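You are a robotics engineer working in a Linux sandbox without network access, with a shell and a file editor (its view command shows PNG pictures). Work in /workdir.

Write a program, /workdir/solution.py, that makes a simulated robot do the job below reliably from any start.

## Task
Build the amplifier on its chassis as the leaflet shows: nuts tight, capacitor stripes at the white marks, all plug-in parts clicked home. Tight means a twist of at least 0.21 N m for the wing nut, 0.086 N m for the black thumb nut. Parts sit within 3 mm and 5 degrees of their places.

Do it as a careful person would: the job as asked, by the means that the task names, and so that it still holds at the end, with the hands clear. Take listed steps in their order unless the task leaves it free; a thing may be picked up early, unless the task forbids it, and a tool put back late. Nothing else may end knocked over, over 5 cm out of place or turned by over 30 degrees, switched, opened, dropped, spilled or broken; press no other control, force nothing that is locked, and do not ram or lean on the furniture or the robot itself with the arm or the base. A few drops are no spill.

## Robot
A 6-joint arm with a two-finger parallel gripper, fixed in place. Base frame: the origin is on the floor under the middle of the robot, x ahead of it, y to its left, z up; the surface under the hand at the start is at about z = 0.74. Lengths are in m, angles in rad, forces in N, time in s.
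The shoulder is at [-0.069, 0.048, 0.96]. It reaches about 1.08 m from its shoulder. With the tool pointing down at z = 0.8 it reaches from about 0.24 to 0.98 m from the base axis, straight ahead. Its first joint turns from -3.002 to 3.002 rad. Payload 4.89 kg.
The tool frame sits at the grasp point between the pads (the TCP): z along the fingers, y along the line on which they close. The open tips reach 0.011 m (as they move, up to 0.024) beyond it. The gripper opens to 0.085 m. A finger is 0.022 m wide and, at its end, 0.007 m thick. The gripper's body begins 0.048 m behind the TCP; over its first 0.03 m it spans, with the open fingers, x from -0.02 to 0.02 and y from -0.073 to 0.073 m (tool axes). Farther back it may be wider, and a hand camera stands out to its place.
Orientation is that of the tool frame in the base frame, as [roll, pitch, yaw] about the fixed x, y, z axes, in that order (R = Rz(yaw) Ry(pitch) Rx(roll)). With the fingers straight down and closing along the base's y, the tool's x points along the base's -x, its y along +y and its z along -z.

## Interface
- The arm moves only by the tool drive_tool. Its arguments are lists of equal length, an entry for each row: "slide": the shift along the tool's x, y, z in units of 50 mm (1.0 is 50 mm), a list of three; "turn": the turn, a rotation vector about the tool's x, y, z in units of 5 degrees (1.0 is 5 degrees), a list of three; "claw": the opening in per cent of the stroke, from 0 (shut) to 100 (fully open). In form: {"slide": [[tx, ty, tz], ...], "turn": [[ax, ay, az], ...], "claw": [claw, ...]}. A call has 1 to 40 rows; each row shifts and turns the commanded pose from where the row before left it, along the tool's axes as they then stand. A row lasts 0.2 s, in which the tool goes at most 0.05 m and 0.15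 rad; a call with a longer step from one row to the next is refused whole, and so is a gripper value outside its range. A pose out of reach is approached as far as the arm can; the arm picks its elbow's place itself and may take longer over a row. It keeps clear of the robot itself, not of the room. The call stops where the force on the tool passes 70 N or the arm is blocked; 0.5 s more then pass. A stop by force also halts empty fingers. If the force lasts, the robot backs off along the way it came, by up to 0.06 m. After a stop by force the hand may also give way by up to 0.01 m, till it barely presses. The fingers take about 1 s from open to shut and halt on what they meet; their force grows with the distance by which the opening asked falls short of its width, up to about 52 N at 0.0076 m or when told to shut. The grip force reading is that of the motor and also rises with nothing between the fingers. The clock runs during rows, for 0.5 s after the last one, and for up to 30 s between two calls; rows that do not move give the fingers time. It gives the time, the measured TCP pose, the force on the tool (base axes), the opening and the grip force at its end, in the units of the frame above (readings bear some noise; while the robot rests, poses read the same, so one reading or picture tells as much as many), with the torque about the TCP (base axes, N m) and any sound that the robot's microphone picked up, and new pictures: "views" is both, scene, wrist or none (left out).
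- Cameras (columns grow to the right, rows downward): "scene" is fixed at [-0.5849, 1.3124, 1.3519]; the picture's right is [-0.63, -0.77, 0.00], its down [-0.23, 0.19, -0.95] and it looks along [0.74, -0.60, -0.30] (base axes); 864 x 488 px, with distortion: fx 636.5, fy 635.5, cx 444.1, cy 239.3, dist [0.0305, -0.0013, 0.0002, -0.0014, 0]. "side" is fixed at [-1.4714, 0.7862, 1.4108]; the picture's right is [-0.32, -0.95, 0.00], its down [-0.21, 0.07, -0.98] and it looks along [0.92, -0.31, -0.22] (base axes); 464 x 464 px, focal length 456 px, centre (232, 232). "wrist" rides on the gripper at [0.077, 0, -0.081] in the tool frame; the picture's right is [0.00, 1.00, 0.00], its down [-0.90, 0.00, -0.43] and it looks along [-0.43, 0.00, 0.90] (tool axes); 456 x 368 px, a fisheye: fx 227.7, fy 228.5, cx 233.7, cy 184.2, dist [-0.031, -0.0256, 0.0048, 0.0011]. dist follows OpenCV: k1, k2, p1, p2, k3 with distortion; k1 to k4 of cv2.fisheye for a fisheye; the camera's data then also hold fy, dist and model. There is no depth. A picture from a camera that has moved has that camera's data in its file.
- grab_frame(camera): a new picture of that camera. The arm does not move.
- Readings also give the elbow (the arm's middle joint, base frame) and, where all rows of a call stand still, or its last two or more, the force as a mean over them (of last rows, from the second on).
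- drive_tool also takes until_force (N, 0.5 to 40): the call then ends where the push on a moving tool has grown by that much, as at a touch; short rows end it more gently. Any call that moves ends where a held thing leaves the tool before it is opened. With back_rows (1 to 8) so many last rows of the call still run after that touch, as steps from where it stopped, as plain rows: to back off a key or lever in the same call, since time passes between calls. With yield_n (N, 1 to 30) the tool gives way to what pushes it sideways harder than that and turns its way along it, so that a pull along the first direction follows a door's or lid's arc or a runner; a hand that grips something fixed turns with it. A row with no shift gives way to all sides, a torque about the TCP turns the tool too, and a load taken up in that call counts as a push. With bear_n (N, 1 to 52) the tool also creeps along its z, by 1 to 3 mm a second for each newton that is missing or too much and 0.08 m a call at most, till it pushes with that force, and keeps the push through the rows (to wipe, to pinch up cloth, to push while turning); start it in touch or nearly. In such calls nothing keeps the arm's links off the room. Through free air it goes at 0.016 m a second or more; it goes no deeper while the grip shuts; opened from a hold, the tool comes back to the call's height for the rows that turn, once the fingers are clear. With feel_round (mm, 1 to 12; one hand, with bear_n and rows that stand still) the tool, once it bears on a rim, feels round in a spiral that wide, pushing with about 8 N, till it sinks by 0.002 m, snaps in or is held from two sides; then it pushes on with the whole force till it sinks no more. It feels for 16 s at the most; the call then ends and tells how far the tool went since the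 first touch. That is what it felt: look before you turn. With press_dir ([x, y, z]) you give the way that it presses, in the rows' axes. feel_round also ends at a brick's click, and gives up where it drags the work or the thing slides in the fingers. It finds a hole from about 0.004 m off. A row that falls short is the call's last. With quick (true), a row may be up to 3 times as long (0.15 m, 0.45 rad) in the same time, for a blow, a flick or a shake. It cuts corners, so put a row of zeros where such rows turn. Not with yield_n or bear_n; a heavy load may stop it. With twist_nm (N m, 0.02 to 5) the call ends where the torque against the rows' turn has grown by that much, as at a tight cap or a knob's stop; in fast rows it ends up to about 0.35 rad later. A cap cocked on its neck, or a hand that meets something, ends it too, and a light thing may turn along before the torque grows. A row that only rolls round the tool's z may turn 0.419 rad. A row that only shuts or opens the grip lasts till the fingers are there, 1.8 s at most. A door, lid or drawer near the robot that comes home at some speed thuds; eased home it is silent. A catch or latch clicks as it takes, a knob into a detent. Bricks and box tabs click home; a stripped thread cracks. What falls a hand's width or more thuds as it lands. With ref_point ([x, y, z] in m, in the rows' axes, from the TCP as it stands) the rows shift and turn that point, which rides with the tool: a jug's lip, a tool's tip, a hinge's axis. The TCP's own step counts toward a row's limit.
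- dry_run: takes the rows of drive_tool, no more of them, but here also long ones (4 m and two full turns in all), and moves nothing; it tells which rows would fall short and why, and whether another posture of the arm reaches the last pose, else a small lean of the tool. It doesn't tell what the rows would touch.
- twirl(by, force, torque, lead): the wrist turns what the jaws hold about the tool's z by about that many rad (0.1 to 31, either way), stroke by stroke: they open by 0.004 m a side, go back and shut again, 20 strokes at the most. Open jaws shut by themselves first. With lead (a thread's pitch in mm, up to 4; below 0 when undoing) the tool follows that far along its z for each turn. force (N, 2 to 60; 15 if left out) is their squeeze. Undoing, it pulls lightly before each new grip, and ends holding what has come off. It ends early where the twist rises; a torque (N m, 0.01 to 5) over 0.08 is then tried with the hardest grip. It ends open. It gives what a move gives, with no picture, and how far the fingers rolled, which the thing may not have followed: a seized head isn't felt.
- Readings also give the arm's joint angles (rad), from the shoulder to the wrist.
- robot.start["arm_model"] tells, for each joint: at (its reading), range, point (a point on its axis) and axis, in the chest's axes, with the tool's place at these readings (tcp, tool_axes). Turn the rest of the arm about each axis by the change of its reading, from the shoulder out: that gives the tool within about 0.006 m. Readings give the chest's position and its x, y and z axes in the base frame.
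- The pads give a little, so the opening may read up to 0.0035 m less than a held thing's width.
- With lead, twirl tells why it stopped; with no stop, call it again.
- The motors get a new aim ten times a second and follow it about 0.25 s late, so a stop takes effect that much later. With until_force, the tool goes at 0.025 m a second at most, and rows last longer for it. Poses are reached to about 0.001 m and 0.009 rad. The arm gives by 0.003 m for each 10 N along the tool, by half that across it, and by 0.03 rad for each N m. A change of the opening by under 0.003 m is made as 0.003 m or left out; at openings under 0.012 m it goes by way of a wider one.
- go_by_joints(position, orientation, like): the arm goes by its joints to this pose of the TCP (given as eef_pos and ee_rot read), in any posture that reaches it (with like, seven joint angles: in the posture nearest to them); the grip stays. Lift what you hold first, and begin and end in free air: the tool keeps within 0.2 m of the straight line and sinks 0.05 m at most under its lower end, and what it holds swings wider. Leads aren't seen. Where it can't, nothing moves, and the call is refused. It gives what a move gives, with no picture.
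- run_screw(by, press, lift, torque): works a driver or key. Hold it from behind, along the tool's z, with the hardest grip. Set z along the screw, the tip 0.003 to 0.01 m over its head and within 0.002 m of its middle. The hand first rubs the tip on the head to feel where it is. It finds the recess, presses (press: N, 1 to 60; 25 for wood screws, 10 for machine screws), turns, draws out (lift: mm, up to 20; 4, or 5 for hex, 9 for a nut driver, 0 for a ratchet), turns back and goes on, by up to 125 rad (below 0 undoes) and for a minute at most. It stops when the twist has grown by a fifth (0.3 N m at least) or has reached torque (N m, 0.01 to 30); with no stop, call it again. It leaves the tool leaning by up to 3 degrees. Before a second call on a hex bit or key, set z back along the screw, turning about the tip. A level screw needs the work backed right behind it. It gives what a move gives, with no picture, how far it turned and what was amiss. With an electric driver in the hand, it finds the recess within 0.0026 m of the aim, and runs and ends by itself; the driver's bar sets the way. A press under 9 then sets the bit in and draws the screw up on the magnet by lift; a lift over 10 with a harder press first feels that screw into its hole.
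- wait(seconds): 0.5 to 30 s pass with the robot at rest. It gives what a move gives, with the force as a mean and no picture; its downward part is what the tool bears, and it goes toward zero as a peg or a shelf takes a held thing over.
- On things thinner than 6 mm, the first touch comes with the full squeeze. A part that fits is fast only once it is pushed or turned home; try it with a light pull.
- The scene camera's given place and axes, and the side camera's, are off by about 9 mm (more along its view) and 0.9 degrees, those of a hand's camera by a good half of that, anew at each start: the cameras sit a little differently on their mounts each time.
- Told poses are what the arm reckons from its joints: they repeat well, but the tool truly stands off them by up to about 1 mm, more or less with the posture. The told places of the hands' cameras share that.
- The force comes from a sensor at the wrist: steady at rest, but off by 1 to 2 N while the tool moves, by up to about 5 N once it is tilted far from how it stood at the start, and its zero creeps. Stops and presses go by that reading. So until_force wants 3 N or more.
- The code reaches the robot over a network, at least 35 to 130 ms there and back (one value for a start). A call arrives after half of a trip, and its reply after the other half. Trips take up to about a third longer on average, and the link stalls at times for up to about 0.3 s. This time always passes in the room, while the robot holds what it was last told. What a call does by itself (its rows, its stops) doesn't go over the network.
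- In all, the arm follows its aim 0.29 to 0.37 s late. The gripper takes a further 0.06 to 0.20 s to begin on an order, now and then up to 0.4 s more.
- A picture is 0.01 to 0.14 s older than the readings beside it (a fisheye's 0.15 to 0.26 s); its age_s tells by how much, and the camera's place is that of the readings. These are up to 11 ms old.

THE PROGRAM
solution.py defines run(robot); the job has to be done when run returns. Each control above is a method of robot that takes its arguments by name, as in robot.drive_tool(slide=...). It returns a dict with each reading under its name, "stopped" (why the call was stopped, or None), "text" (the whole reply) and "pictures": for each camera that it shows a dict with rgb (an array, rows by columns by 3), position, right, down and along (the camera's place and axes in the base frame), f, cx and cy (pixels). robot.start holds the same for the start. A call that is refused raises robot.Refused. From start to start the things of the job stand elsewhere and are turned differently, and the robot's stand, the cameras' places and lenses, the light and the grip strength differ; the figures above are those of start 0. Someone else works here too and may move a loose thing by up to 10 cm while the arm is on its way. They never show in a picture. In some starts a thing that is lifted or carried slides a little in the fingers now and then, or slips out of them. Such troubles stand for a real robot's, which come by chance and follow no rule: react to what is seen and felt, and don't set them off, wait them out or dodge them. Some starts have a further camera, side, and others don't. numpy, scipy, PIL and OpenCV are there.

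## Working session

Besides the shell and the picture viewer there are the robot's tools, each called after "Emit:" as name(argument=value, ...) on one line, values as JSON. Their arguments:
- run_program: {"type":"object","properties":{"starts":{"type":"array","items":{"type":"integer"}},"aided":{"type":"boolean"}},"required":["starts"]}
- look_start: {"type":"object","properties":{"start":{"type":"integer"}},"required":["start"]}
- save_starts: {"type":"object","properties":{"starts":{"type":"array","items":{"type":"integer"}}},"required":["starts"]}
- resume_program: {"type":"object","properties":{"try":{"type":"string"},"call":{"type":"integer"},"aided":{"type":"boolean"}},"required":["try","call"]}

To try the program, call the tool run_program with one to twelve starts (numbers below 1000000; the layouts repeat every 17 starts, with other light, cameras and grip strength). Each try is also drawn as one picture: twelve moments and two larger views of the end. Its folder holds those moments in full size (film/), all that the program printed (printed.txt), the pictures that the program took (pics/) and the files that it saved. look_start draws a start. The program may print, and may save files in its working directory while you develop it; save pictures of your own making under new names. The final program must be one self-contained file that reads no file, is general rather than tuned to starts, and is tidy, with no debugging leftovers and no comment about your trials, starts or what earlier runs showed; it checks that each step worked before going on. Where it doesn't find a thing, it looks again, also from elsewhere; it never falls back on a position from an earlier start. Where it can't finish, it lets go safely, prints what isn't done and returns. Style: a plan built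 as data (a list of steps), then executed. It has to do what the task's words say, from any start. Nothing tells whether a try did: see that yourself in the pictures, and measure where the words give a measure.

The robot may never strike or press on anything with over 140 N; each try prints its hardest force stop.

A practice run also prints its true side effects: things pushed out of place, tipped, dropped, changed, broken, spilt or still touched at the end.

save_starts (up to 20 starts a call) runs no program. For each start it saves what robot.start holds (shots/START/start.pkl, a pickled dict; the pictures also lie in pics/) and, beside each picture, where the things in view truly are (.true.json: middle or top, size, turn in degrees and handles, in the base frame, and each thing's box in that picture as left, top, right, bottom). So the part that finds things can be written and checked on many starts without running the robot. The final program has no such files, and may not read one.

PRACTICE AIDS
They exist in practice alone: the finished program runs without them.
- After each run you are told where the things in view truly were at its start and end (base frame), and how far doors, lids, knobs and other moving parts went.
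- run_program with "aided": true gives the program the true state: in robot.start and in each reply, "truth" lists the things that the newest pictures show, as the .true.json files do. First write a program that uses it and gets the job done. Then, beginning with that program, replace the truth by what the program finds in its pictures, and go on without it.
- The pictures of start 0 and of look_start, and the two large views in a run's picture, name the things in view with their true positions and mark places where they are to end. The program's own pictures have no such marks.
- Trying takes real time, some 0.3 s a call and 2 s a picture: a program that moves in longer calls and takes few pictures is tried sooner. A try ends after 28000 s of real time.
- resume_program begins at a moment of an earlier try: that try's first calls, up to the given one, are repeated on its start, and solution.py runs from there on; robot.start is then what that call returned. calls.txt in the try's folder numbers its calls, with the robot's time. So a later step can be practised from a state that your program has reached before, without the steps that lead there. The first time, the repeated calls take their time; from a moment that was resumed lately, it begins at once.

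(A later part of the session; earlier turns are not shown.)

```bash
cd /workdir; ls; wc -l src/*.py; cat solution.py; cat dev/build.py; ls runs | tail -15
```

```text
data
dev
pics
runs
shots
solution.py
src
src_v41
start0
    89 src/p00_head.py
    49 src/p05_hand.py
   173 src/p10_solid.py
   283 src/p20_fit.py
   156 src/p30_models.py
   159 src/p40_arm.py
   245 src/p50_find.py
   313 src/p60_world.py
    66 src/p70_pilot.py
   244 src/p75_scout.py
   165 src/p80_handler.py
   245 src/p90_job.py
  2187 total
import sys; sys.path.insert(0,'/workdir/dev')
from job import run
import glob
parts=[open(f).read().strip('\n') for f in sorted(glob.glob('/workdir/src/p*.py'))]
open('/workdir/solution.py','w').write('\n\n\n'.join(parts)+'\n')
041_start43
041_start44
041_start45
042_start46
042_start47
042_start48
042_start49
042_start50
042_start51
042_start52
042_start53
042_start54
042_start55
042_start56
042_start57
```

```bash
cd /workdir; cat src/p00*.py src/p05*.py src/p10*.py
```

```text
"""Builds the stereo amplifier on its chassis, in the order of its leaflet.

Every part has a small solid model. The models are fitted to the hand camera's pictures to find
the parts, and they serve to plan grips and ways that are free. The job is the list PLAN.
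"""
import itertools
import math
from dataclasses import dataclass, replace
from functools import partial

import cv2
import numpy as np
from scipy.spatial.transform import Rotation

MM = 0.001
DEG = math.pi / 180
X, Y, Z = np.eye(3)
BENCH_HEIGHT = 0.74
HIGH = 1.06


class Setback(Exception):
    """Something went otherwise than planned. Another attempt may mend it."""


class Impasse(Exception):
    """Something went wrong that another attempt would only make worse."""


# ---------------------------------------------------------------- poses (4 x 4 matrices)

def shift(x=0.0, y=0.0, z=0.0):
    pose = np.eye(4)
    pose[:3, 3] = x, y, z
    return pose


def turn(vector):
    pose = np.eye(4)
    pose[:3, :3] = Rotation.from_rotvec(vector).as_matrix()
    return pose


def nudge(six):
    """The pose for a shift (three numbers) and a rotation vector (three more)."""
    return shift(*six[:3]) @ turn(six[3:])


def as_six(pose):
    return np.r_[pose[:3, 3], Rotation.from_matrix(pose[:3, :3]).as_rotvec()]


def inverse(pose):
    back = np.eye(4)
    back[:3, :3] = pose[:3, :3].T
    back[:3, 3] = -pose[:3, 3] @ pose[:3, :3]
    return back


def carry(pose, points):
    return np.asarray(points) @ pose[:3, :3].T + pose[:3, 3]


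def place_of(pose):
    return pose[:3, 3]


def turned_about(pose, point, vector):
    return shift(*point) @ turn(vector) @ shift(*-np.asarray(point)) @ pose


def heading(vector):
    return math.atan2(vector[1], vector[0])


def length(vector):
    return float(np.linalg.norm(vector))


def lengths(vectors):
    return np.sqrt(np.einsum('...k,...k->...', vectors, vectors))


def unit(vectors):
    return vectors / np.maximum(lengths(vectors), 1e-12)[..., None]


def wrapped(angle):
    return (angle + math.pi) % math.tau - math.pi
# ---------------------------------------------------------------- the gripper's shape

STROKE = 0.085
FINGER_LINK = 0.05715
CAMERA_IN_TOOL = shift(0.0774, 0.0, -0.0814) @ turn(-25.5 * DEG * Y) @ turn(90 * DEG * Z)


def link_angle(gap):
    return math.asin(gap / 2 / FINGER_LINK - 0.096)


def tip_depth(gap):
    """How far the finger tips reach beyond the TCP at this opening."""
    return 0.011 + FINGER_LINK * (math.cos(link_angle(gap)) - math.cos(link_angle(STROKE)))


def finger_solids(gap):
    tip, half = tip_depth(gap) / MM, gap / 2 / MM
    return [Solid('hand', size, span, (0, side * (half + size[1] / 2)))
            for side in (-1, 1)
            for size, span in (((22, 7.5), (tip - 38, tip)), ((16, 13), (tip - 38, tip - 14)),
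                               ((28, 32), (tip - 80, tip - 40)))]


def finger_points(gap):
    """Points on both fingers' skin, and the room that each of them wants."""
    tip, half = tip_depth(gap) / MM, gap / 2 / MM
    points = []
    for back, wide, thick, room, count in (
            (0, 11, 7.5, 0.4, 7), (2, 11, 7.5, 0.4, 3), (4, 11, 7.5, 0.4, 3), (6, 11, 8, 0.4, 3),
            (9, 11, 9, 0.6, 5), (14, 11, 13, 0.8, 5), (22, 11, 13, 1, 3), (30, 11, 14, 1, 3),
            (40, 14, 31, 1, 5), (52, 19, 33, 3, 3), (68, 19, 36, 3, 3)):
        points += [(x * wide, side * (half + y * thick), tip - back, room)
                   for x in np.linspace(-1, 1, count) for side in (-1, 1)
                   for y in ((0, 0.33, 0.67, 1) if back in (0, 40) else (0, 1))]
    return np.array(points) * MM


# Balls (x, y, z, radius) that hold the gripper's body and the camera, with room to spare.
HAND_BALLS = np.array([(0, y, -68, 25) for y in (-45, -22, 0, 22, 45)]
                      + [(0, 0, z, 44) for z in (-105, -135, -165, -195)]
                      + [(84, 0, -92, 25), (58, 0, -106, 20), (-30, 0, -95, 26)]) * MM


def finger_balls(gap):
    """Balls that hold the fingers on their way through the air."""
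    tip, half = tip_depth(gap) / MM, gap / 2 / MM
    return np.array([(0, side * (half + out), tip - back, radius) for side in (-1, 1) for back, out, radius
                     in ((4, 4, 16), (22, 7, 18), (48, 16, 27), (72, 18, 29))]) * MM
# ---------------------------------------------------------------- solid models

# Colour under neutral light, and how far highlights may stray from it.
PAINTS = {
    'bench': ((182, 156, 118), 8), 'hand': ((40, 37, 33), 15), 'wood': ((140, 108, 72), 7),
    'chassis': ((96, 105, 111), 14), 'brass': ((110, 92, 42), 20), 'steel': ((148, 146, 140), 42),
    'black': ((48, 45, 41), 13), 'white': ((196, 190, 176), 22), 'grey': ((118, 114, 108), 20),
    'green': ((45, 96, 57), 11), 'blue': ((55, 82, 136), 26), 'navy': ((54, 51, 53), 17),
    'red': ((122, 48, 41), 19), 'yellow': ((192, 156, 55), 22), 'orange': ((165, 88, 40), 18),
    'fins': ((126, 124, 118), 36), 'gold': ((160, 130, 55), 12), 'paper': ((205, 200, 192), 15),
}
PAINT_NAMES = list(PAINTS)
COLOURS = np.array([colour for colour, _ in PAINTS.values()], float)
GLOSS = np.array([gloss for _, gloss in PAINTS.values()], float)
BENCH, HAND, WOOD, BLACK = (PAINT_NAMES.index(name) for name in ('bench', 'hand', 'wood', 'black'))


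class Circle:
    def __init__(self, radius):
        self.radius = radius
        self.corners = radius * np.array([[math.cos(a), math.sin(a)]
                                          for a in np.arange(12) * math.tau / 12])

    def crossing(self, start, ways):
        """Where rays enter and leave, with the normal and the number of the side at the entry."""
        a, b = np.maximum((ways ** 2).sum(1), 1e-12), ways @ start
        square = b * b - a * (start @ start - self.radius ** 2)
        root = np.sqrt(np.maximum(square, 0))
        enter = np.where(square > 0, (-b - root) / a, 1e3)
        leave = np.where(square > 0, (-b + root) / a, -1e3)
        normal = (start + ways * enter[:, None]) / self.radius
        return enter, leave, normal, np.zeros(len(ways), int)

    def rim(self, spacing):
        count = max(8, int(math.tau * self.radius / spacing))
        angles = (np.arange(count) + 0.5) * math.tau / count
        out = np.c_[np.cos(angles), np.sin(angles)]
        return self.radius * out, out @ [[0, 1], [-1, 0]]

    def uprights(self, eye):
        spread = math.acos(min(1.0, self.radius / max(length(eye), 1e-9)))
        angles = heading(eye) + np.array([-spread, spread])
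        return self.radius * np.c_[np.cos(angles), np.sin(angles)]

    def distance(self, points):
        return np.hypot(points[:, 0], points[:, 1]) - self.radius


class Polygon:
    """Convex, with its corners counter-clockwise."""

    def __init__(self, corners):
        self.corners = np.array(corners, float)
        self.sides = np.roll(self.corners, -1, 0) - self.corners
        self.normals = unit(self.sides) @ [[0, -1], [1, 0]]
        self.offsets = (self.normals * self.corners).sum(1)

    def crossing(self, start, ways):
        slope = ways @ self.normals.T
        t = (self.offsets - self.normals @ start) / np.where(np.abs(slope) < 1e-9, 1e-9, slope)
        entries = np.where(slope <= -1e-9, t, -1e3)
        side = entries.argmax(1)
        return entries.max(1), np.where(slope > -1e-9, t, 1e3).min(1), self.normals[side], side

    def rim(self, spacing):
        points, ways = [], []
        for corner, side in zip(self.corners, self.sides):
            count = max(1, int(length(side) / spacing))
            points.append(corner + np.outer((np.arange(count) + 0.5) / count, side))
            ways.append(np.tile(unit(side), (count, 1)))
        return np.vstack(points), np.vstack(ways)

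    def uprights(self, eye):
        return self.corners

    def distance(self, points):
        return (self.normals @ points.T - self.offsets[:, None]).max(0)


def outline(size):
    """From millimetres: a diameter, a rectangle's two sides, or a list of corners."""
    if np.ndim(size) == 0:
        return Circle(size * MM / 2)
    if np.ndim(size) == 1:
        return Polygon(np.array([[-1, -1], [1, -1], [1, 1], [-1, 1]]) * size * MM / 2)
    return Polygon(np.array(size) * MM)


class Solid:
    """An outline drawn out along one axis from span[0] to span[1] (mm), perhaps with a bore."""

    def __init__(self, paint, size, span, at=(0, 0), bore=None, axis=2, sharp=True):
        self.paint = PAINT_NAMES.index(paint)
        self.outline = outline(size)
        self.bore = None if bore is None else outline(bore)
        self.low, self.high = span[0] * MM, span[1] * MM
        self.axes = np.roll(np.eye(3), 2 - axis, 0)
        self.origin = np.array([at[0], at[1], 0]) * MM
        self.sharp = sharp
        self.corners = self.outward(self.drawn_out(self.outline.corners, (self.low, self.high)))
        self.middle = (self.corners.min(0) + self.corners.max(0)) / 2
        self.radius = lengths(self.corners - self.middle).max() * 1.04

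    @staticmethod
    def drawn_out(points, heights):
        return np.vstack([np.c_[points, np.full(len(points), h)] for h in heights])

    def inward(self, points):
        return points @ self.axes.T - self.origin

    def outward(self, points):
        return (points + self.origin) @ self.axes

    def cast(self, eye, ways):
        """For each ray: the depth of its hit (inf for none), the normal and the face's number."""
        start, ways = self.inward(eye), ways @ self.axes.T
        rise = np.where(np.abs(ways[:, 2]) < 1e-9, 1e-9, ways[:, 2])
        ends = np.array([(self.low - start[2]) / rise, (self.high - start[2]) / rise])
        enter, leave, normal, side = self.outline.crossing(start[:2], ways[:, :2])
        on_end = ends.min(0) > enter
        depth, leave = np.maximum(enter, ends.min(0)), np.minimum(leave, ends.max(0))
        normal = np.where(on_end[:, None], np.outer(-np.sign(rise), Z), np.c_[normal, 0 * rise])
        face = np.where(on_end, 0, 2 + side)
        if self.bore is not None:
            first, last, _, _ = self.bore.crossing(start[:2], ways[:, :2])
            inside = (first <= depth) & (depth < last)
            depth, face = np.where(inside, last, depth), np.where(inside, 1, face)
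            normal[inside] = 0
        return np.where((depth < leave) & (depth > 0), depth, np.inf), normal @ self.axes, face

    def edges(self, eye, spacing):
        """Points on the edges that may show from the eye, and the edges' directions."""
        points, ways = [], []
        for shape in filter(None, (self.outline, self.bore)):
            rim, along = shape.rim(spacing)
            points.append(self.drawn_out(rim, (self.low, self.high)))
            ways.append(self.drawn_out(along, (0, 0)))
        count = int((self.high - self.low) / spacing)
        if count:
            heights = self.low + (np.arange(count) + 0.5) / count * (self.high - self.low)
            points.append(self.drawn_out(self.outline.uprights(self.inward(eye)[:2]), heights))
            ways.append(np.tile(Z, (len(points[-1]), 1)))
        return self.outward(np.vstack(points)), np.vstack(ways) @ self.axes

    def distance(self, points):
        local = self.inward(points)
        across = self.outline.distance(local[:, :2])
        if self.bore is not None:
            across = np.maximum(across, -self.bore.distance(local[:, :2]))
        along = np.maximum(self.low - local[:, 2], local[:, 2] - self.high)
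        return (np.hypot(np.maximum(across, 0), np.maximum(along, 0))
                + np.minimum(np.maximum(across, along), 0))


def trace(scene, eye, ways):
    """Casts rays into a list of (solids, pose): depth, paint, face number and normal of each."""
    depth = np.full(len(ways), np.inf)
    paint, face = np.full(len(ways), BENCH), np.zeros(len(ways), int)
    normal = np.tile(Z, (len(ways), 1))
    number = 0
    for solids, pose in scene:
        start, local = carry(inverse(pose), eye), ways @ pose[:3, :3]
        for solid in solids:
            number += 16
            towards = solid.middle - start
            near = np.flatnonzero((local @ towards) ** 2 > towards @ towards - solid.radius ** 2)
            if len(near):
                t, out, side = solid.cast(start, local[near])
                first = t < depth[near] - 1e-6
                hit = near[first]
                depth[hit], paint[hit], face[hit] = t[first], solid.paint, number + side[first]
                normal[hit] = out[first] @ pose[:3, :3].T
    return depth, paint, face, normal
```

```bash
cd /workdir; cat src/p20*.py
```

```text
# ---------------------------------------------------------------- pictures

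class Lens:
    """What all pictures of the hand camera share: its told place on the tool, and its error."""

    def __init__(self):
        self.told_in_tool, self.readings = CAMERA_IN_TOOL, 0
        self.error = np.eye(4)
        self.blur = 0.8

    def note(self, tool, told):
        """Averages the told place over the readings, which are noisy."""
        self.readings += 1
        offset = as_six(inverse(tool @ self.told_in_tool) @ told)
        self.told_in_tool = self.told_in_tool @ nudge(offset / self.readings)


class View:
    """A picture of the hand camera."""

    def __init__(self, picture, lens, gap):
        self.lens, self.gap = lens, gap
        self.raw = np.asarray(picture['rgb'])
        self.focal = np.array([picture['f'], picture.get('fy', picture['f'])])
        self.centre = np.array([picture['cx'], picture['cy']])
        self.bend = np.r_[np.asarray(picture['dist'])[3::-1], 1.0]
        axes = np.array([picture[name] for name in ('right', 'down', 'along')], float).T
        self.told = shift(*picture['position'])
        self.told[:3, :3] = Rotation.from_matrix(axes).as_matrix()
        self.tint = self.bench_colour() / COLOURS[BENCH]
        self.images, self.paints = {}, None

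    def bench_colour(self):
        """How the lit wood of the bench comes out in this picture."""
        colours = cv2.blur(self.raw, (3, 3))[:260:3, ::3].reshape(-1, 3) + 1.0
        red, green, blue = colours.T
        wood = colours[(red > 60) & (np.abs(green / red - 0.85) < 0.13)
                       & (np.abs(blue / green - 0.76) < 0.16)]
        if len(wood) < 100:
            return COLOURS[BENCH]
        return np.median(wood[wood[:, 0] > 0.9 * np.median(wood[:, 0])], axis=0)

    @property
    def pose(self):
        return self.told @ self.lens.error

    @property
    def tool(self):
        return self.told @ inverse(self.lens.told_in_tool)

    @property
    def eye(self):
        return place_of(self.pose)

    def image(self, scale=1):
        """The picture in neutral light, smoothed for reading it at every scale-th pixel."""
        if scale not in self.images:
            sigma = math.hypot(0.45, 0.8 * math.sqrt(scale ** 2 - 1))
            self.images[scale] = cv2.GaussianBlur(np.float32(self.raw / self.tint), (0, 0), sigma)
        return self.images[scale]

    def project(self, local):
        radius = np.hypot(local[..., 0], local[..., 1])
        angle = np.arctan2(radius, local[..., 2])
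        bent = angle * np.polyval(self.bend, np.minimum(angle, 1.4) ** 2) / np.maximum(radius, 1e-9)
        return self.centre + self.focal * local[..., :2] * bent[..., None]

    def pixels(self, points):
        return self.project(carry(inverse(self.pose), points))

    def rays(self, pixels):
        flat = (pixels - self.centre) / self.focal
        bent = angle = np.maximum(np.linalg.norm(flat, axis=-1, keepdims=True), 1e-9)
        for _ in range(6):
            angle = bent / np.polyval(self.bend, np.minimum(angle, 1.4) ** 2)
        return np.concatenate([flat / bent * np.sin(angle), np.cos(angle)], -1) @ self.pose[:3, :3].T

    def on_level(self, pixels, height):
        ways = self.rays(np.asarray(pixels, float))
        return self.eye + ways * (height - self.eye[2]) / np.minimum(ways[..., 2:], -1e-3)

    def shows(self, pixels, margin=5):
        """Which pixels lie in the lens's circle and clear of the gripper's body."""
        rows, columns = self.raw.shape[:2]
        u, v = pixels[..., 0], pixels[..., 1]
        aside = np.abs(u - self.centre[0])
        return ((np.minimum(u, v) > margin) & (u < columns - margin) & (v < rows - 45 - margin)
                & (lengths(pixels - self.centre) < 0.96 * self.focal[0] - margin)
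                & ((v < 268 - margin) | (aside < 1050 * self.gap - 5)))

    def sample(self, pixels, scale=1):
        grid = pixels.astype(np.float32)
        return cv2.remap(self.image(scale), grid[..., 0], grid[..., 1], cv2.INTER_CUBIC,
                         borderMode=cv2.BORDER_REPLICATE)


# ---------------------------------------------------------------- fitting models to pictures

TAPS = np.arange(-3.0, 3.1)
FINE_TAPS = np.arange(-4.75, 4.8, 0.5)
GRAIN = 3.0


def shaded(paint, normal):
    return COLOURS[paint] * (0.68 + 0.32 * np.maximum(normal[..., 2:], 0))


class Edges:
    """How well a view bears out a model's edges, for each shift across each of them.

    The colours across an edge are taken as a Gaussian process around the model's colours, which
    lets every face vary in shade and gloss. The evidence is its odds against an arbitrary picture.
    """

    def __init__(self, view, solids, pose, around=(), scale=1, reach=3, spacing=3.5, spread=1):
        self.view = view
        eye = view.eye
        step = spacing * scale * length(place_of(pose) - eye) / view.focal[0]
        found = [s.edges(carry(inverse(pose), eye), step) for s in solids if s.sharp]
        points, ways = np.vstack([f[0] for f in found]), np.vstack([f[1] for f in found])
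        self.step, self.all_points = step, points
        world = carry(pose, points)
        pixels = view.pixels(world)
        along = view.pixels(carry(pose, points + ways * MM)) - pixels
        across = unit(along) @ [[0, 1], [-1, 0]]
        scene = [(solids, pose), (finger_solids(view.gap), view.tool), *around]
        far = lengths(world - eye)
        keep = np.flatnonzero(view.shows(pixels) & (lengths(along) * far > 0.07))
        keep = keep[trace(scene, eye, unit(world[keep] - eye))[0] > far[keep] - 0.3 * MM]
        taps = pixels[keep, None] + across[keep, None] * FINE_TAPS[:, None] * scale
        _, paint, face, normal = trace(scene, eye, view.rays(taps.reshape(-1, 2)))
        paint, face = paint.reshape(-1, len(FINE_TAPS)), face.reshape(-1, len(FINE_TAPS))
        colour = shaded(paint, normal.reshape(*paint.shape, 3))
        half = len(FINE_TAPS) // 2
        good = (face[:, half - 1] != face[:, half]) & ~(paint[:, 3:-3] == HAND).any(1)
        self.kept = keep = keep[good]
        self.points, self.pixels, self.across = points[keep], pixels[keep], across[keep]
        self.shifts = np.arange(-reach, reach + 0.1, 0.5) * scale
        self.scale = scale
        self.evidence = np.zeros((0, len(self.shifts)))
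        if len(keep):
            self.evidence = self.weigh(colour[good], paint[good], face[good], reach, spread)

    def weigh(self, colour, paint, face, reach, spread):
        blur = np.exp(-0.5 * ((TAPS[:, None] - FINE_TAPS) / (self.view.lens.blur * spread)) ** 2)
        blur /= blur.sum(1, keepdims=True)
        apart = np.abs(FINE_TAPS[:, None] - FINE_TAPS)
        alike = (face[:, :, None] == face[:, None, :]) * np.exp(-0.5 * (apart / 12) ** 2)
        size = 3 * len(TAPS)
        cover = np.eye(size) * GRAIN ** 2 + np.kron(blur @ alike @ blur.T, np.eye(3) * 7 ** 2)
        for change in (0.3 * colour, np.repeat(GLOSS[paint][..., None], 3, -1)):
            effect = np.einsum('tf,nfc->ntcf', blur, change).reshape(len(colour), size, -1)
            cover += effect @ alike @ effect.transpose(0, 2, 1)
        anything = np.eye(size) * GRAIN ** 2 + np.kron(blur @ np.exp(-apart / 25) @ blur.T,
                                                       55 ** 2 + np.eye(3) * 22 ** 2)
        offsets = np.arange(TAPS[0] - reach, TAPS[-1] + reach + 0.1, 0.5) * self.scale
        line = self.view.sample(self.pixels[:, None] + self.across[:, None] * offsets[:, None],
                                self.scale)
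        windows = np.arange(len(self.shifts))[:, None] + 2 * np.arange(len(TAPS))
        seen = line[:, windows].reshape(len(colour), len(self.shifts), size)

        def likelihood(error, covariance):
            misfit = ((error @ np.linalg.inv(covariance)) * error).sum(-1)
            return (-0.5 * (8 + size) * np.log1p(misfit / 8)
                    - 0.5 * np.linalg.slogdet(covariance)[1][..., None])

        expected = (blur @ colour).reshape(len(colour), 1, size)
        return (likelihood(seen - expected, cover)
                - likelihood(seen - np.tile(0.7 * COLOURS[BENCH], len(TAPS)), anything))

    def support(self, shifts):
        """The bounded evidence of every edge point at these shifts (points along the last axis)."""
        index = np.rint((shifts - self.shifts[0]) / (0.5 * self.scale)).astype(int)
        index = np.clip(index, 0, len(self.shifts) - 1)
        return np.tanh(self.evidence / 8)[np.arange(len(self.evidence)), index]

    def score(self):
        return float(self.support(np.zeros(len(self.evidence))).sum() / (len(self.evidence) + 3))

    def best_slide(self):
        """The shift of the whole model in the picture that fits best, and its score."""
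        steps = self.shifts[::2]
        slides = np.array([s for s in itertools.product(steps, steps) if length(s) <= steps[-1]])
        scores = self.support(slides @ self.across.T).sum(1) / (len(self.evidence) + 3)
        return slides[scores.argmax()], float(scores.max())

    def matches(self, predicted, slack):
        """The likeliest shift of each edge point near the predicted one, and its weight."""
        rows = np.arange(len(self.evidence))
        pull = 0.5 * ((self.shifts - predicted[:, None]) / (slack * self.scale)) ** 2
        best = np.clip((self.evidence - pull).argmax(1), 1, len(self.shifts) - 2)
        before, peak, after = (self.evidence[rows, best + k] for k in (-1, 0, 1))
        bend = np.maximum(2 * peak - before - after, 1e-6)
        within = np.clip((after - before) / (2 * bend), -1, 1)
        weight = bend / (bend + 1.5) / (1 + np.exp(-np.clip(peak / 2, -20, 20)))
        return self.shifts[best] + within * 0.5 * self.scale, weight * (np.abs(within) < 1)

    def predicted(self, camera_from_model):
        moved = self.view.project(carry(camera_from_model, self.points)) - self.pixels
        return (moved * self.across).sum(1)


def settle(edge_sets, poses_for, leeway, values=None):
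    """The values for which poses_for(values), one pose of the model in each view's camera frame,
    fits the edges best. leeway is how far each value is expected to lie from zero."""
    leeway = np.asarray(leeway, float)
    values = np.zeros(len(leeway)) if values is None else values

    def predict(trial):
        return [e.predicted(pose) for e, pose in zip(edge_sets, poses_for(trial))]

    scale = np.concatenate([np.full(len(e.points), e.scale) for e in edge_sets])
    base = np.concatenate(predict(values))
    slopes = np.array([(np.concatenate(predict(values + 1e-5 * axis)) - base) / 1e-5
                       for axis in np.eye(len(values))]).T / scale[:, None]
    for slack in (2.0, 1.2, 0.8, 0.5, 0.4, 0.4):
        predicted = predict(values)
        found = [e.matches(p, slack) for e, p in zip(edge_sets, predicted)]
        error = (np.concatenate([f[0] for f in found]) - np.concatenate(predicted)) / scale
        weight = np.concatenate([f[1] for f in found]) / (1 + (error / slack) ** 2) / 0.6 ** 2
        normal = slopes.T @ (slopes * weight[:, None]) + np.diag(leeway ** -2)
        values = values + np.linalg.solve(normal, slopes.T @ (weight * error) - values / leeway ** 2)
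    return values


def moved(pose, values, pivot, axes=np.eye(3)):
    """The pose, shifted and turned about a point by six values along some axes."""
    return shift(*axes @ values[:3]) @ turned_about(pose, pivot, axes @ values[3:])


def middle_of(solids):
    corners = np.vstack([solid.corners for solid in solids])
    return (corners.min(0) + corners.max(0)) / 2


ON_LEVEL = (0.01, 0.01, 1e-6, 1e-6, 1e-6, 0.3)
COARSE_TO_FINE = ((2, 3), (1, 3), (1, 2))
WIDE_TO_FINE = ((3, 4), *COARSE_TO_FINE)


def fit_pose(views, solids, pose, leeway=ON_LEVEL, around=(), stages=COARSE_TO_FINE, axes=np.eye(3)):
    """The pose near the given one that fits the views best, and its score from -1 to 1."""
    pivot, values = carry(pose, middle_of(solids)), np.zeros(6)

    def poses_for(trial):
        return [inverse(view.pose) @ moved(pose, trial, pivot, axes) for view in views]

    for scale, reach in stages:
        edges = [Edges(view, solids, moved(pose, values, pivot, axes), around, scale, reach)
                 for view in views]
        values = settle(edges, poses_for, leeway, values)
    support = np.concatenate([e.support(e.predicted(p)) for e, p in zip(edges, poses_for(values))])
    return moved(pose, values, pivot, axes), float(support.sum() / (len(support) + 3))


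def slid_into_place(view, solids, pose, around=(), scale=2, reach=5):
    """The pose after the level shift that fits the view best, and its score."""
    slide, score = Edges(view, solids, pose, around, scale, reach, spacing=2.5).best_slide()
    middle = carry(pose, middle_of(solids))
    return shift(*view.on_level(view.pixels(middle) + slide, middle[2]) - middle) @ pose, score


def fit_lens(lens, sightings):
    """Finds where the camera truly sits from (views, solids, pose) of things that stand still.

    Returns the things' poses.
    """
    poses = [pose for _, _, pose in sightings]
    leeway = [0.005] * 3 + [0.02] * 3 + [0.01, 0.01, 0.005, 1e-6, 1e-6, 0.1] * len(poses)
    pairs = [(k, view) for k, (views, _, _) in enumerate(sightings) for view in views]
    for scale, reach in ((2, 4), (1.5, 3), (1, 3), (1, 2)):
        def things(trial):
            return [moved(pose, trial[6 * k + 6:6 * k + 12], place_of(pose))
                    for k, pose in enumerate(poses)]

        def poses_for(trial):
            placed, error = things(trial), lens.error @ nudge(trial[:6])
            return [inverse(view.told @ error) @ placed[k] for k, view in pairs]

        values = settle([Edges(view, sightings[k][1], poses[k], (), scale, reach, spacing=5)
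                         for k, view in pairs], poses_for, leeway)
        poses, lens.error = things(values), lens.error @ nudge(values[:6])
    return poses
```

```bash
cd /workdir; cat src/p30*.py
```

```text
# ---------------------------------------------------------------- the kit (millimetres)

UPRIGHT, INVERTED = np.eye(4), turn(math.pi * X)
X_UP, X_DOWN = turn(-90 * DEG * Y), turn(90 * DEG * Y)
Y_UP, Y_DOWN = turn(90 * DEG * X), turn(-90 * DEG * X)
SPINS = 24


class Grip:
    """Two opposite faces of a part: the axis through them, their distance and their extent.

    A grip with a cost is a makeshift for a part that lies far off or close to another.
    """

    def __init__(self, axis, width, corner, opposite, cost=0.0):
        self.axis, self.width, self.cost = axis, width * MM, cost
        steps = [np.linspace(a, b, 1 if a == b else 7) for a, b in zip(corner, opposite)]
        self.patch = np.array(list(itertools.product(*steps))) * MM


@dataclass(eq=False)
class Kind:
    """A part's frame has its origin under its middle and z along the way it is put on.

    colours: the paints to look out for; stances: the ways it can rest; twins: how many turns about
    z leave it the same; two_ended: so does turning it over; cylinder: it can be gripped from all
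    round; rests: how high over the bench it may be laid out; sure: the merit that close views of
    it must reach; squeeze: how far under its width the fingers are told to shut; tilts: the angles
    about x from which it rights itself.
    """
    name: str
    colours: str
    solids: list
    grips: list = ()
    stances: tuple = (UPRIGHT,)
    twins: int = 1
    two_ended: bool = False
    cylinder: bool = False
    rests: tuple = (0.0,)
    sure: float = 0.5
    squeeze: float = 0.02
    tilts: tuple = (0.0,)

    def __post_init__(self):
        self.corners = np.vstack([solid.corners for solid in self.solids])
        self.middle = (self.corners.min(0) + self.corners.max(0)) / 2
        self.radius = lengths(self.corners - self.middle).max()
        self.skin = np.vstack([solid.edges(np.ones(3), 0.014)[0] for solid in self.solids])

    def middle_at(self, pose):
        return carry(pose, self.middle)

    def lowest(self, pose):
        return carry(pose, self.corners)[:, 2].min()

    def highest(self, pose):
        return carry(pose, self.corners)[:, 2].max()

    def resting(self, orientation, place, level):
        """The pose with this orientation whose middle is over a place and that rests on a level."""
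        pose = shift(*-self.middle_at(orientation)) @ orientation
        return shift(place[0], place[1], level - self.lowest(pose)) @ pose

    def same_as(self, pose):
        """All poses in which the part fills the same place."""
        ends = [pose] + [pose @ turned_about(UPRIGHT, self.middle, math.pi * X)] * self.two_ended
        return [end @ turn(k * math.tau / self.twins * Z) for end in ends for k in range(self.twins)]


DARK, PALE = 'black navy', 'steel grey white fins paper chassis'
STUDS = [(x, y) for x in (-96, 96) for y in (-61, 61)]
BOARD_X, BOLT_X = 47, -118
WING_OUTLINE = np.array([(1.2, 5), (8.7, 5), (15.8, 11), (15.6, 16), (6, 16)])
STRIPE = [(5.5, -2.55), (11.6, -5.05), (12.5, 0), (11.6, 5.05), (5.5, 2.55)]
POTS = (-20, 5, 30)

CHASSIS = Kind('chassis', 'chassis', [
    Solid('chassis', (323, 163), (4, 8.2), sharp=False),
    Solid('chassis', (323.8, 3), (4, 38.7), (0, 80.7)),
    Solid('chassis', (323.8, 3), (4, 17.2), (0, -80.7)),
    *[Solid('chassis', (3, 158.4), (4, 17.2), (x, 0)) for x in (-160.4, 160.4)],
    *[Solid('brass', 9.3, (8, 20), (BOARD_X + x, y)) for x, y in STUDS],
    *[Solid('steel', 3.5, (20, 27.5), (BOARD_X + x, y)) for x, y in STUDS],
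    Solid('steel', 3.2, (8, 53), (BOLT_X, 0)),
    *[Solid(paint, 9.4, (82.2, 93.8), (27.9, 50 + 24 * k), axis=1)
      for k, paint in enumerate(('red', 'black', 'red', 'black'))]])
PAD = Kind('rubber pad', DARK, [Solid('black', 56, (0, 4), bore=6.3)], [Grip(Y, 56, (0, 0, 0), (0, 0, 4))],
           twins=SPINS, two_ended=True, cylinder=True, rests=(0.02, 0.0), sure=0.7, squeeze=0.006)
RING = Kind('ring transformer', 'orange red', [
    Solid('orange', 57.5, (0.6, 29.3), bore=10, sharp=False), Solid('black', 23.4, (0, 29.9), bore=7.6)],
    [Grip(Y, 57.5, (0, 0, 8), (0, 0, 22))], twins=SPINS, two_ended=True, cylinder=True)
DISC = Kind('clamp disc', PALE, [Solid('steel', 48, (0, 4), bore=6.2)], [Grip(Y, 48, (0, 0, 0), (0, 0, 4))],
            twins=SPINS, two_ended=True, cylinder=True, rests=(0.02, 0.0), squeeze=0.006)
WING_NUT = Kind('wing nut', PALE, [
    Solid('steel', 12, (0, 9), bore=4), Solid('steel', WING_OUTLINE, (-1.75, 1.75), axis=1),
    Solid('steel', WING_OUTLINE[::-1] * (1, -1), (-1.75, 1.75), axis=1)],
    [Grip(X, 32, (0, -4, 9), (0, 4, 15.5)), Grip(Z, 16, (-8, -4, 8), (8, 4, 8), cost=2),
     Grip(Y, 3.5, (-8, 0, 11), (8, 0, 16), cost=2)],
    (*[Y_UP @ turn(roll * DEG * Z) for roll in (0, -16, 16)], UPRIGHT, INVERTED),
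    twins=2, sure=0.36, tilts=(0, -15 * DEG, 15 * DEG))
BOARD = Kind('main board', 'green', [
    Solid('green', (210, 140), (0, 2)),
    *[Solid('black', 32, (2, 10), (-15, y), bore=26) for y in (-40, 40)],
    *[Solid('white', (5, 10), (2, 10), (3, y)) for y in (-40, 40)],
    Solid('fins', (20, 12), (2, 26), (-15, 0)),
    Solid('black', (36, 20), (2, 8), (-66, 28), bore=(30, 14)),
    Solid('black', (38, 38), (2, 5), (-66, -30)),
    *[Solid('steel', size, (5, top), (-66 + end * x, fuse + y)) for end in (-1, 1) for fuse in (-41, -19)
      for size, top, x, y in (((6, 2.9), 12.3, 13, -5.2), ((6, 2.9), 12.3, 13, 5.2),
                              ((6, 6.5), 9, 13, 0), ((2.2, 7.2), 11.9, 17.8, 0))],
    *[Solid('white', (10, 48), (2, 10), (x, 30), bore=(3, 41)) for x in (30, 68)],
    *[Solid('white', (15, 29), (2, 7), (x, -34), bore=(9, 23)) for x in (22, 74)]],
    [Grip(Y, 12, (-25, 0, 10), (-5, 0, 26)), Grip(X, 20, (-15, -6, 10), (-15, 6, 26))])
THUMB_NUT = Kind('thumb nut', DARK, [
    Solid('black', 8.8, (0, 8.4), bore=4.3), Solid('black', 15.2, (8.4, 18.6)),
    Solid('black', 13.2, (18.6, 20), bore=4.3)],
    [Grip(Y, 15.6, (0, 0, 8.5), (0, 0, 20)), Grip(Z, 20, (-3, -3, 10), (3, 3, 10), cost=2)],
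    (X_UP, UPRIGHT, INVERTED), twins=SPINS, cylinder=True, sure=0.77)
FUSE = Kind('fuse', PALE, [
    Solid('white', 5.8, (6.7, 25.3)), Solid('steel', 6.2, (0, 6.7)), Solid('steel', 6.2, (25.3, 32))],
    [Grip(Z, 32, (-2, -2, 16), (2, 2, 16)), Grip(Y, 6, (-2, 0, 14), (2, 0, 18), cost=2)], (X_UP,),
    twins=SPINS, two_ended=True, cylinder=True, rests=(0.01, 0.0))
RELAY = Kind('relay', 'blue', [Solid('black', (28.8, 12.8), (0, 3.5)), Solid('blue', (28.3, 12), (3.5, 26.3))],
             [Grip(X, 29, (0, -6, 8), (0, 6, 27)), Grip(Y, 13, (-10, 0, 8), (10, 0, 27)),
              Grip(Z, 26.6, (-8, -5, 13.3), (8, 5, 13.3), cost=2)],
             (Y_UP, UPRIGHT, X_UP, INVERTED), twins=2)
COVER = Kind('fuse cover', 'yellow gold', [Solid('yellow', (44.8, 44.8), (0, 18.4))],
             [Grip(Y, 45, (-10, 0, 4), (10, 0, 19))], twins=4)
CAPACITOR = Kind('capacitor', f'{DARK} {PALE}', [
    Solid('navy', 23.9, (0, 39)), Solid('navy', 25, (4, 4.01), sharp=False),
    Solid('white', STRIPE, (1.5, 39.8))],
    [Grip(Y, 24.4, (0, 0, 10), (0, 0, 40)), Grip(Z, 40, (-6, -6, 20), (6, 6, 20), cost=2)],
    (X_UP, UPRIGHT, INVERTED), cylinder=True)
CARD = Kind('amplifier card', f'red gold {PALE}', [
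    Solid('gold', (2, 40.3), (0.1, 8.6)), Solid('red', (2, 50.1), (8.6, 43.6)),
    Solid('fins', (3, 38.2), (15.6, 43.5), (2.5, 0)), Solid('black', (2.6, 16), (20, 36), (-2.3, 0)),
    *[Solid('fins', (6.6, 1.4), (15.6, 43.5), (7.3, 4.6 * k), sharp=abs(k) == 4) for k in range(-4, 5)]],
    [Grip(Y, 38, (4, 0, 20), (10.5, 0, 40)), Grip(Y, 50, (-1, 0, 20), (1, 0, 40), cost=2),
     Grip(Z, 43.6, (-1, -8, 21.8), (1, 8, 21.8), cost=2)], (X_UP, X_DOWN))
CONTROL = Kind('control board', 'blue', [
    Solid('blue', (80, 30), (9, 11)), Solid('yellow', (7, 22), (11, 21), (-35, 0)),
    *[Solid('black', (8, 22), (0, 9), (x, 0)) for x in (-26, 26)],
    *[Solid('steel', (13, 13), (11, 18.4), (x, 0)) for x in POTS],
    *[Solid('steel', 6, (18.4, 31), (x, 0)) for x in POTS]],
    [Grip(Y, 13, (-1, 0, 12.5), (11, 0, 18.4)), Grip(X, 6, (5, 0, 20), (5, 0, 31), cost=2)])
GREY_KNOB, ORANGE_KNOB = (
    Kind(f'{paint} knob', colours, [Solid(paint, 15.6, (0, 10.4)), Solid(paint, 14.4, (10.4, 14.9))],
         [Grip(Y, 16, (0, 0, 2), (0, 0, 12)), Grip(Z, 15, (-4, -4, 7.5), (4, 4, 7.5), cost=2)],
         (UPRIGHT, X_UP), twins=SPINS, cylinder=True)
    for paint, colours in (('grey', f'navy {PALE}'), ('orange', 'orange red')))

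CARD_RACK = Kind('card rack', 'wood', [
    Solid('wood', (90, 64), (0, 8)),
    *[Solid('wood', (9.6, 48.5), (8, 16), (x, 0), bore=(3, 42)) for x in (-27.5, 17.5)],
    *[Solid('wood', (6, 24), (8, 24), (x, 0)) for x in (-19.7, 25.3)]])
LEAFLET = Kind('leaflet', 'paper', [Solid('paper', [(0, 0), (190, 0), (146, 265)], (-212, 212), axis=0)])
```

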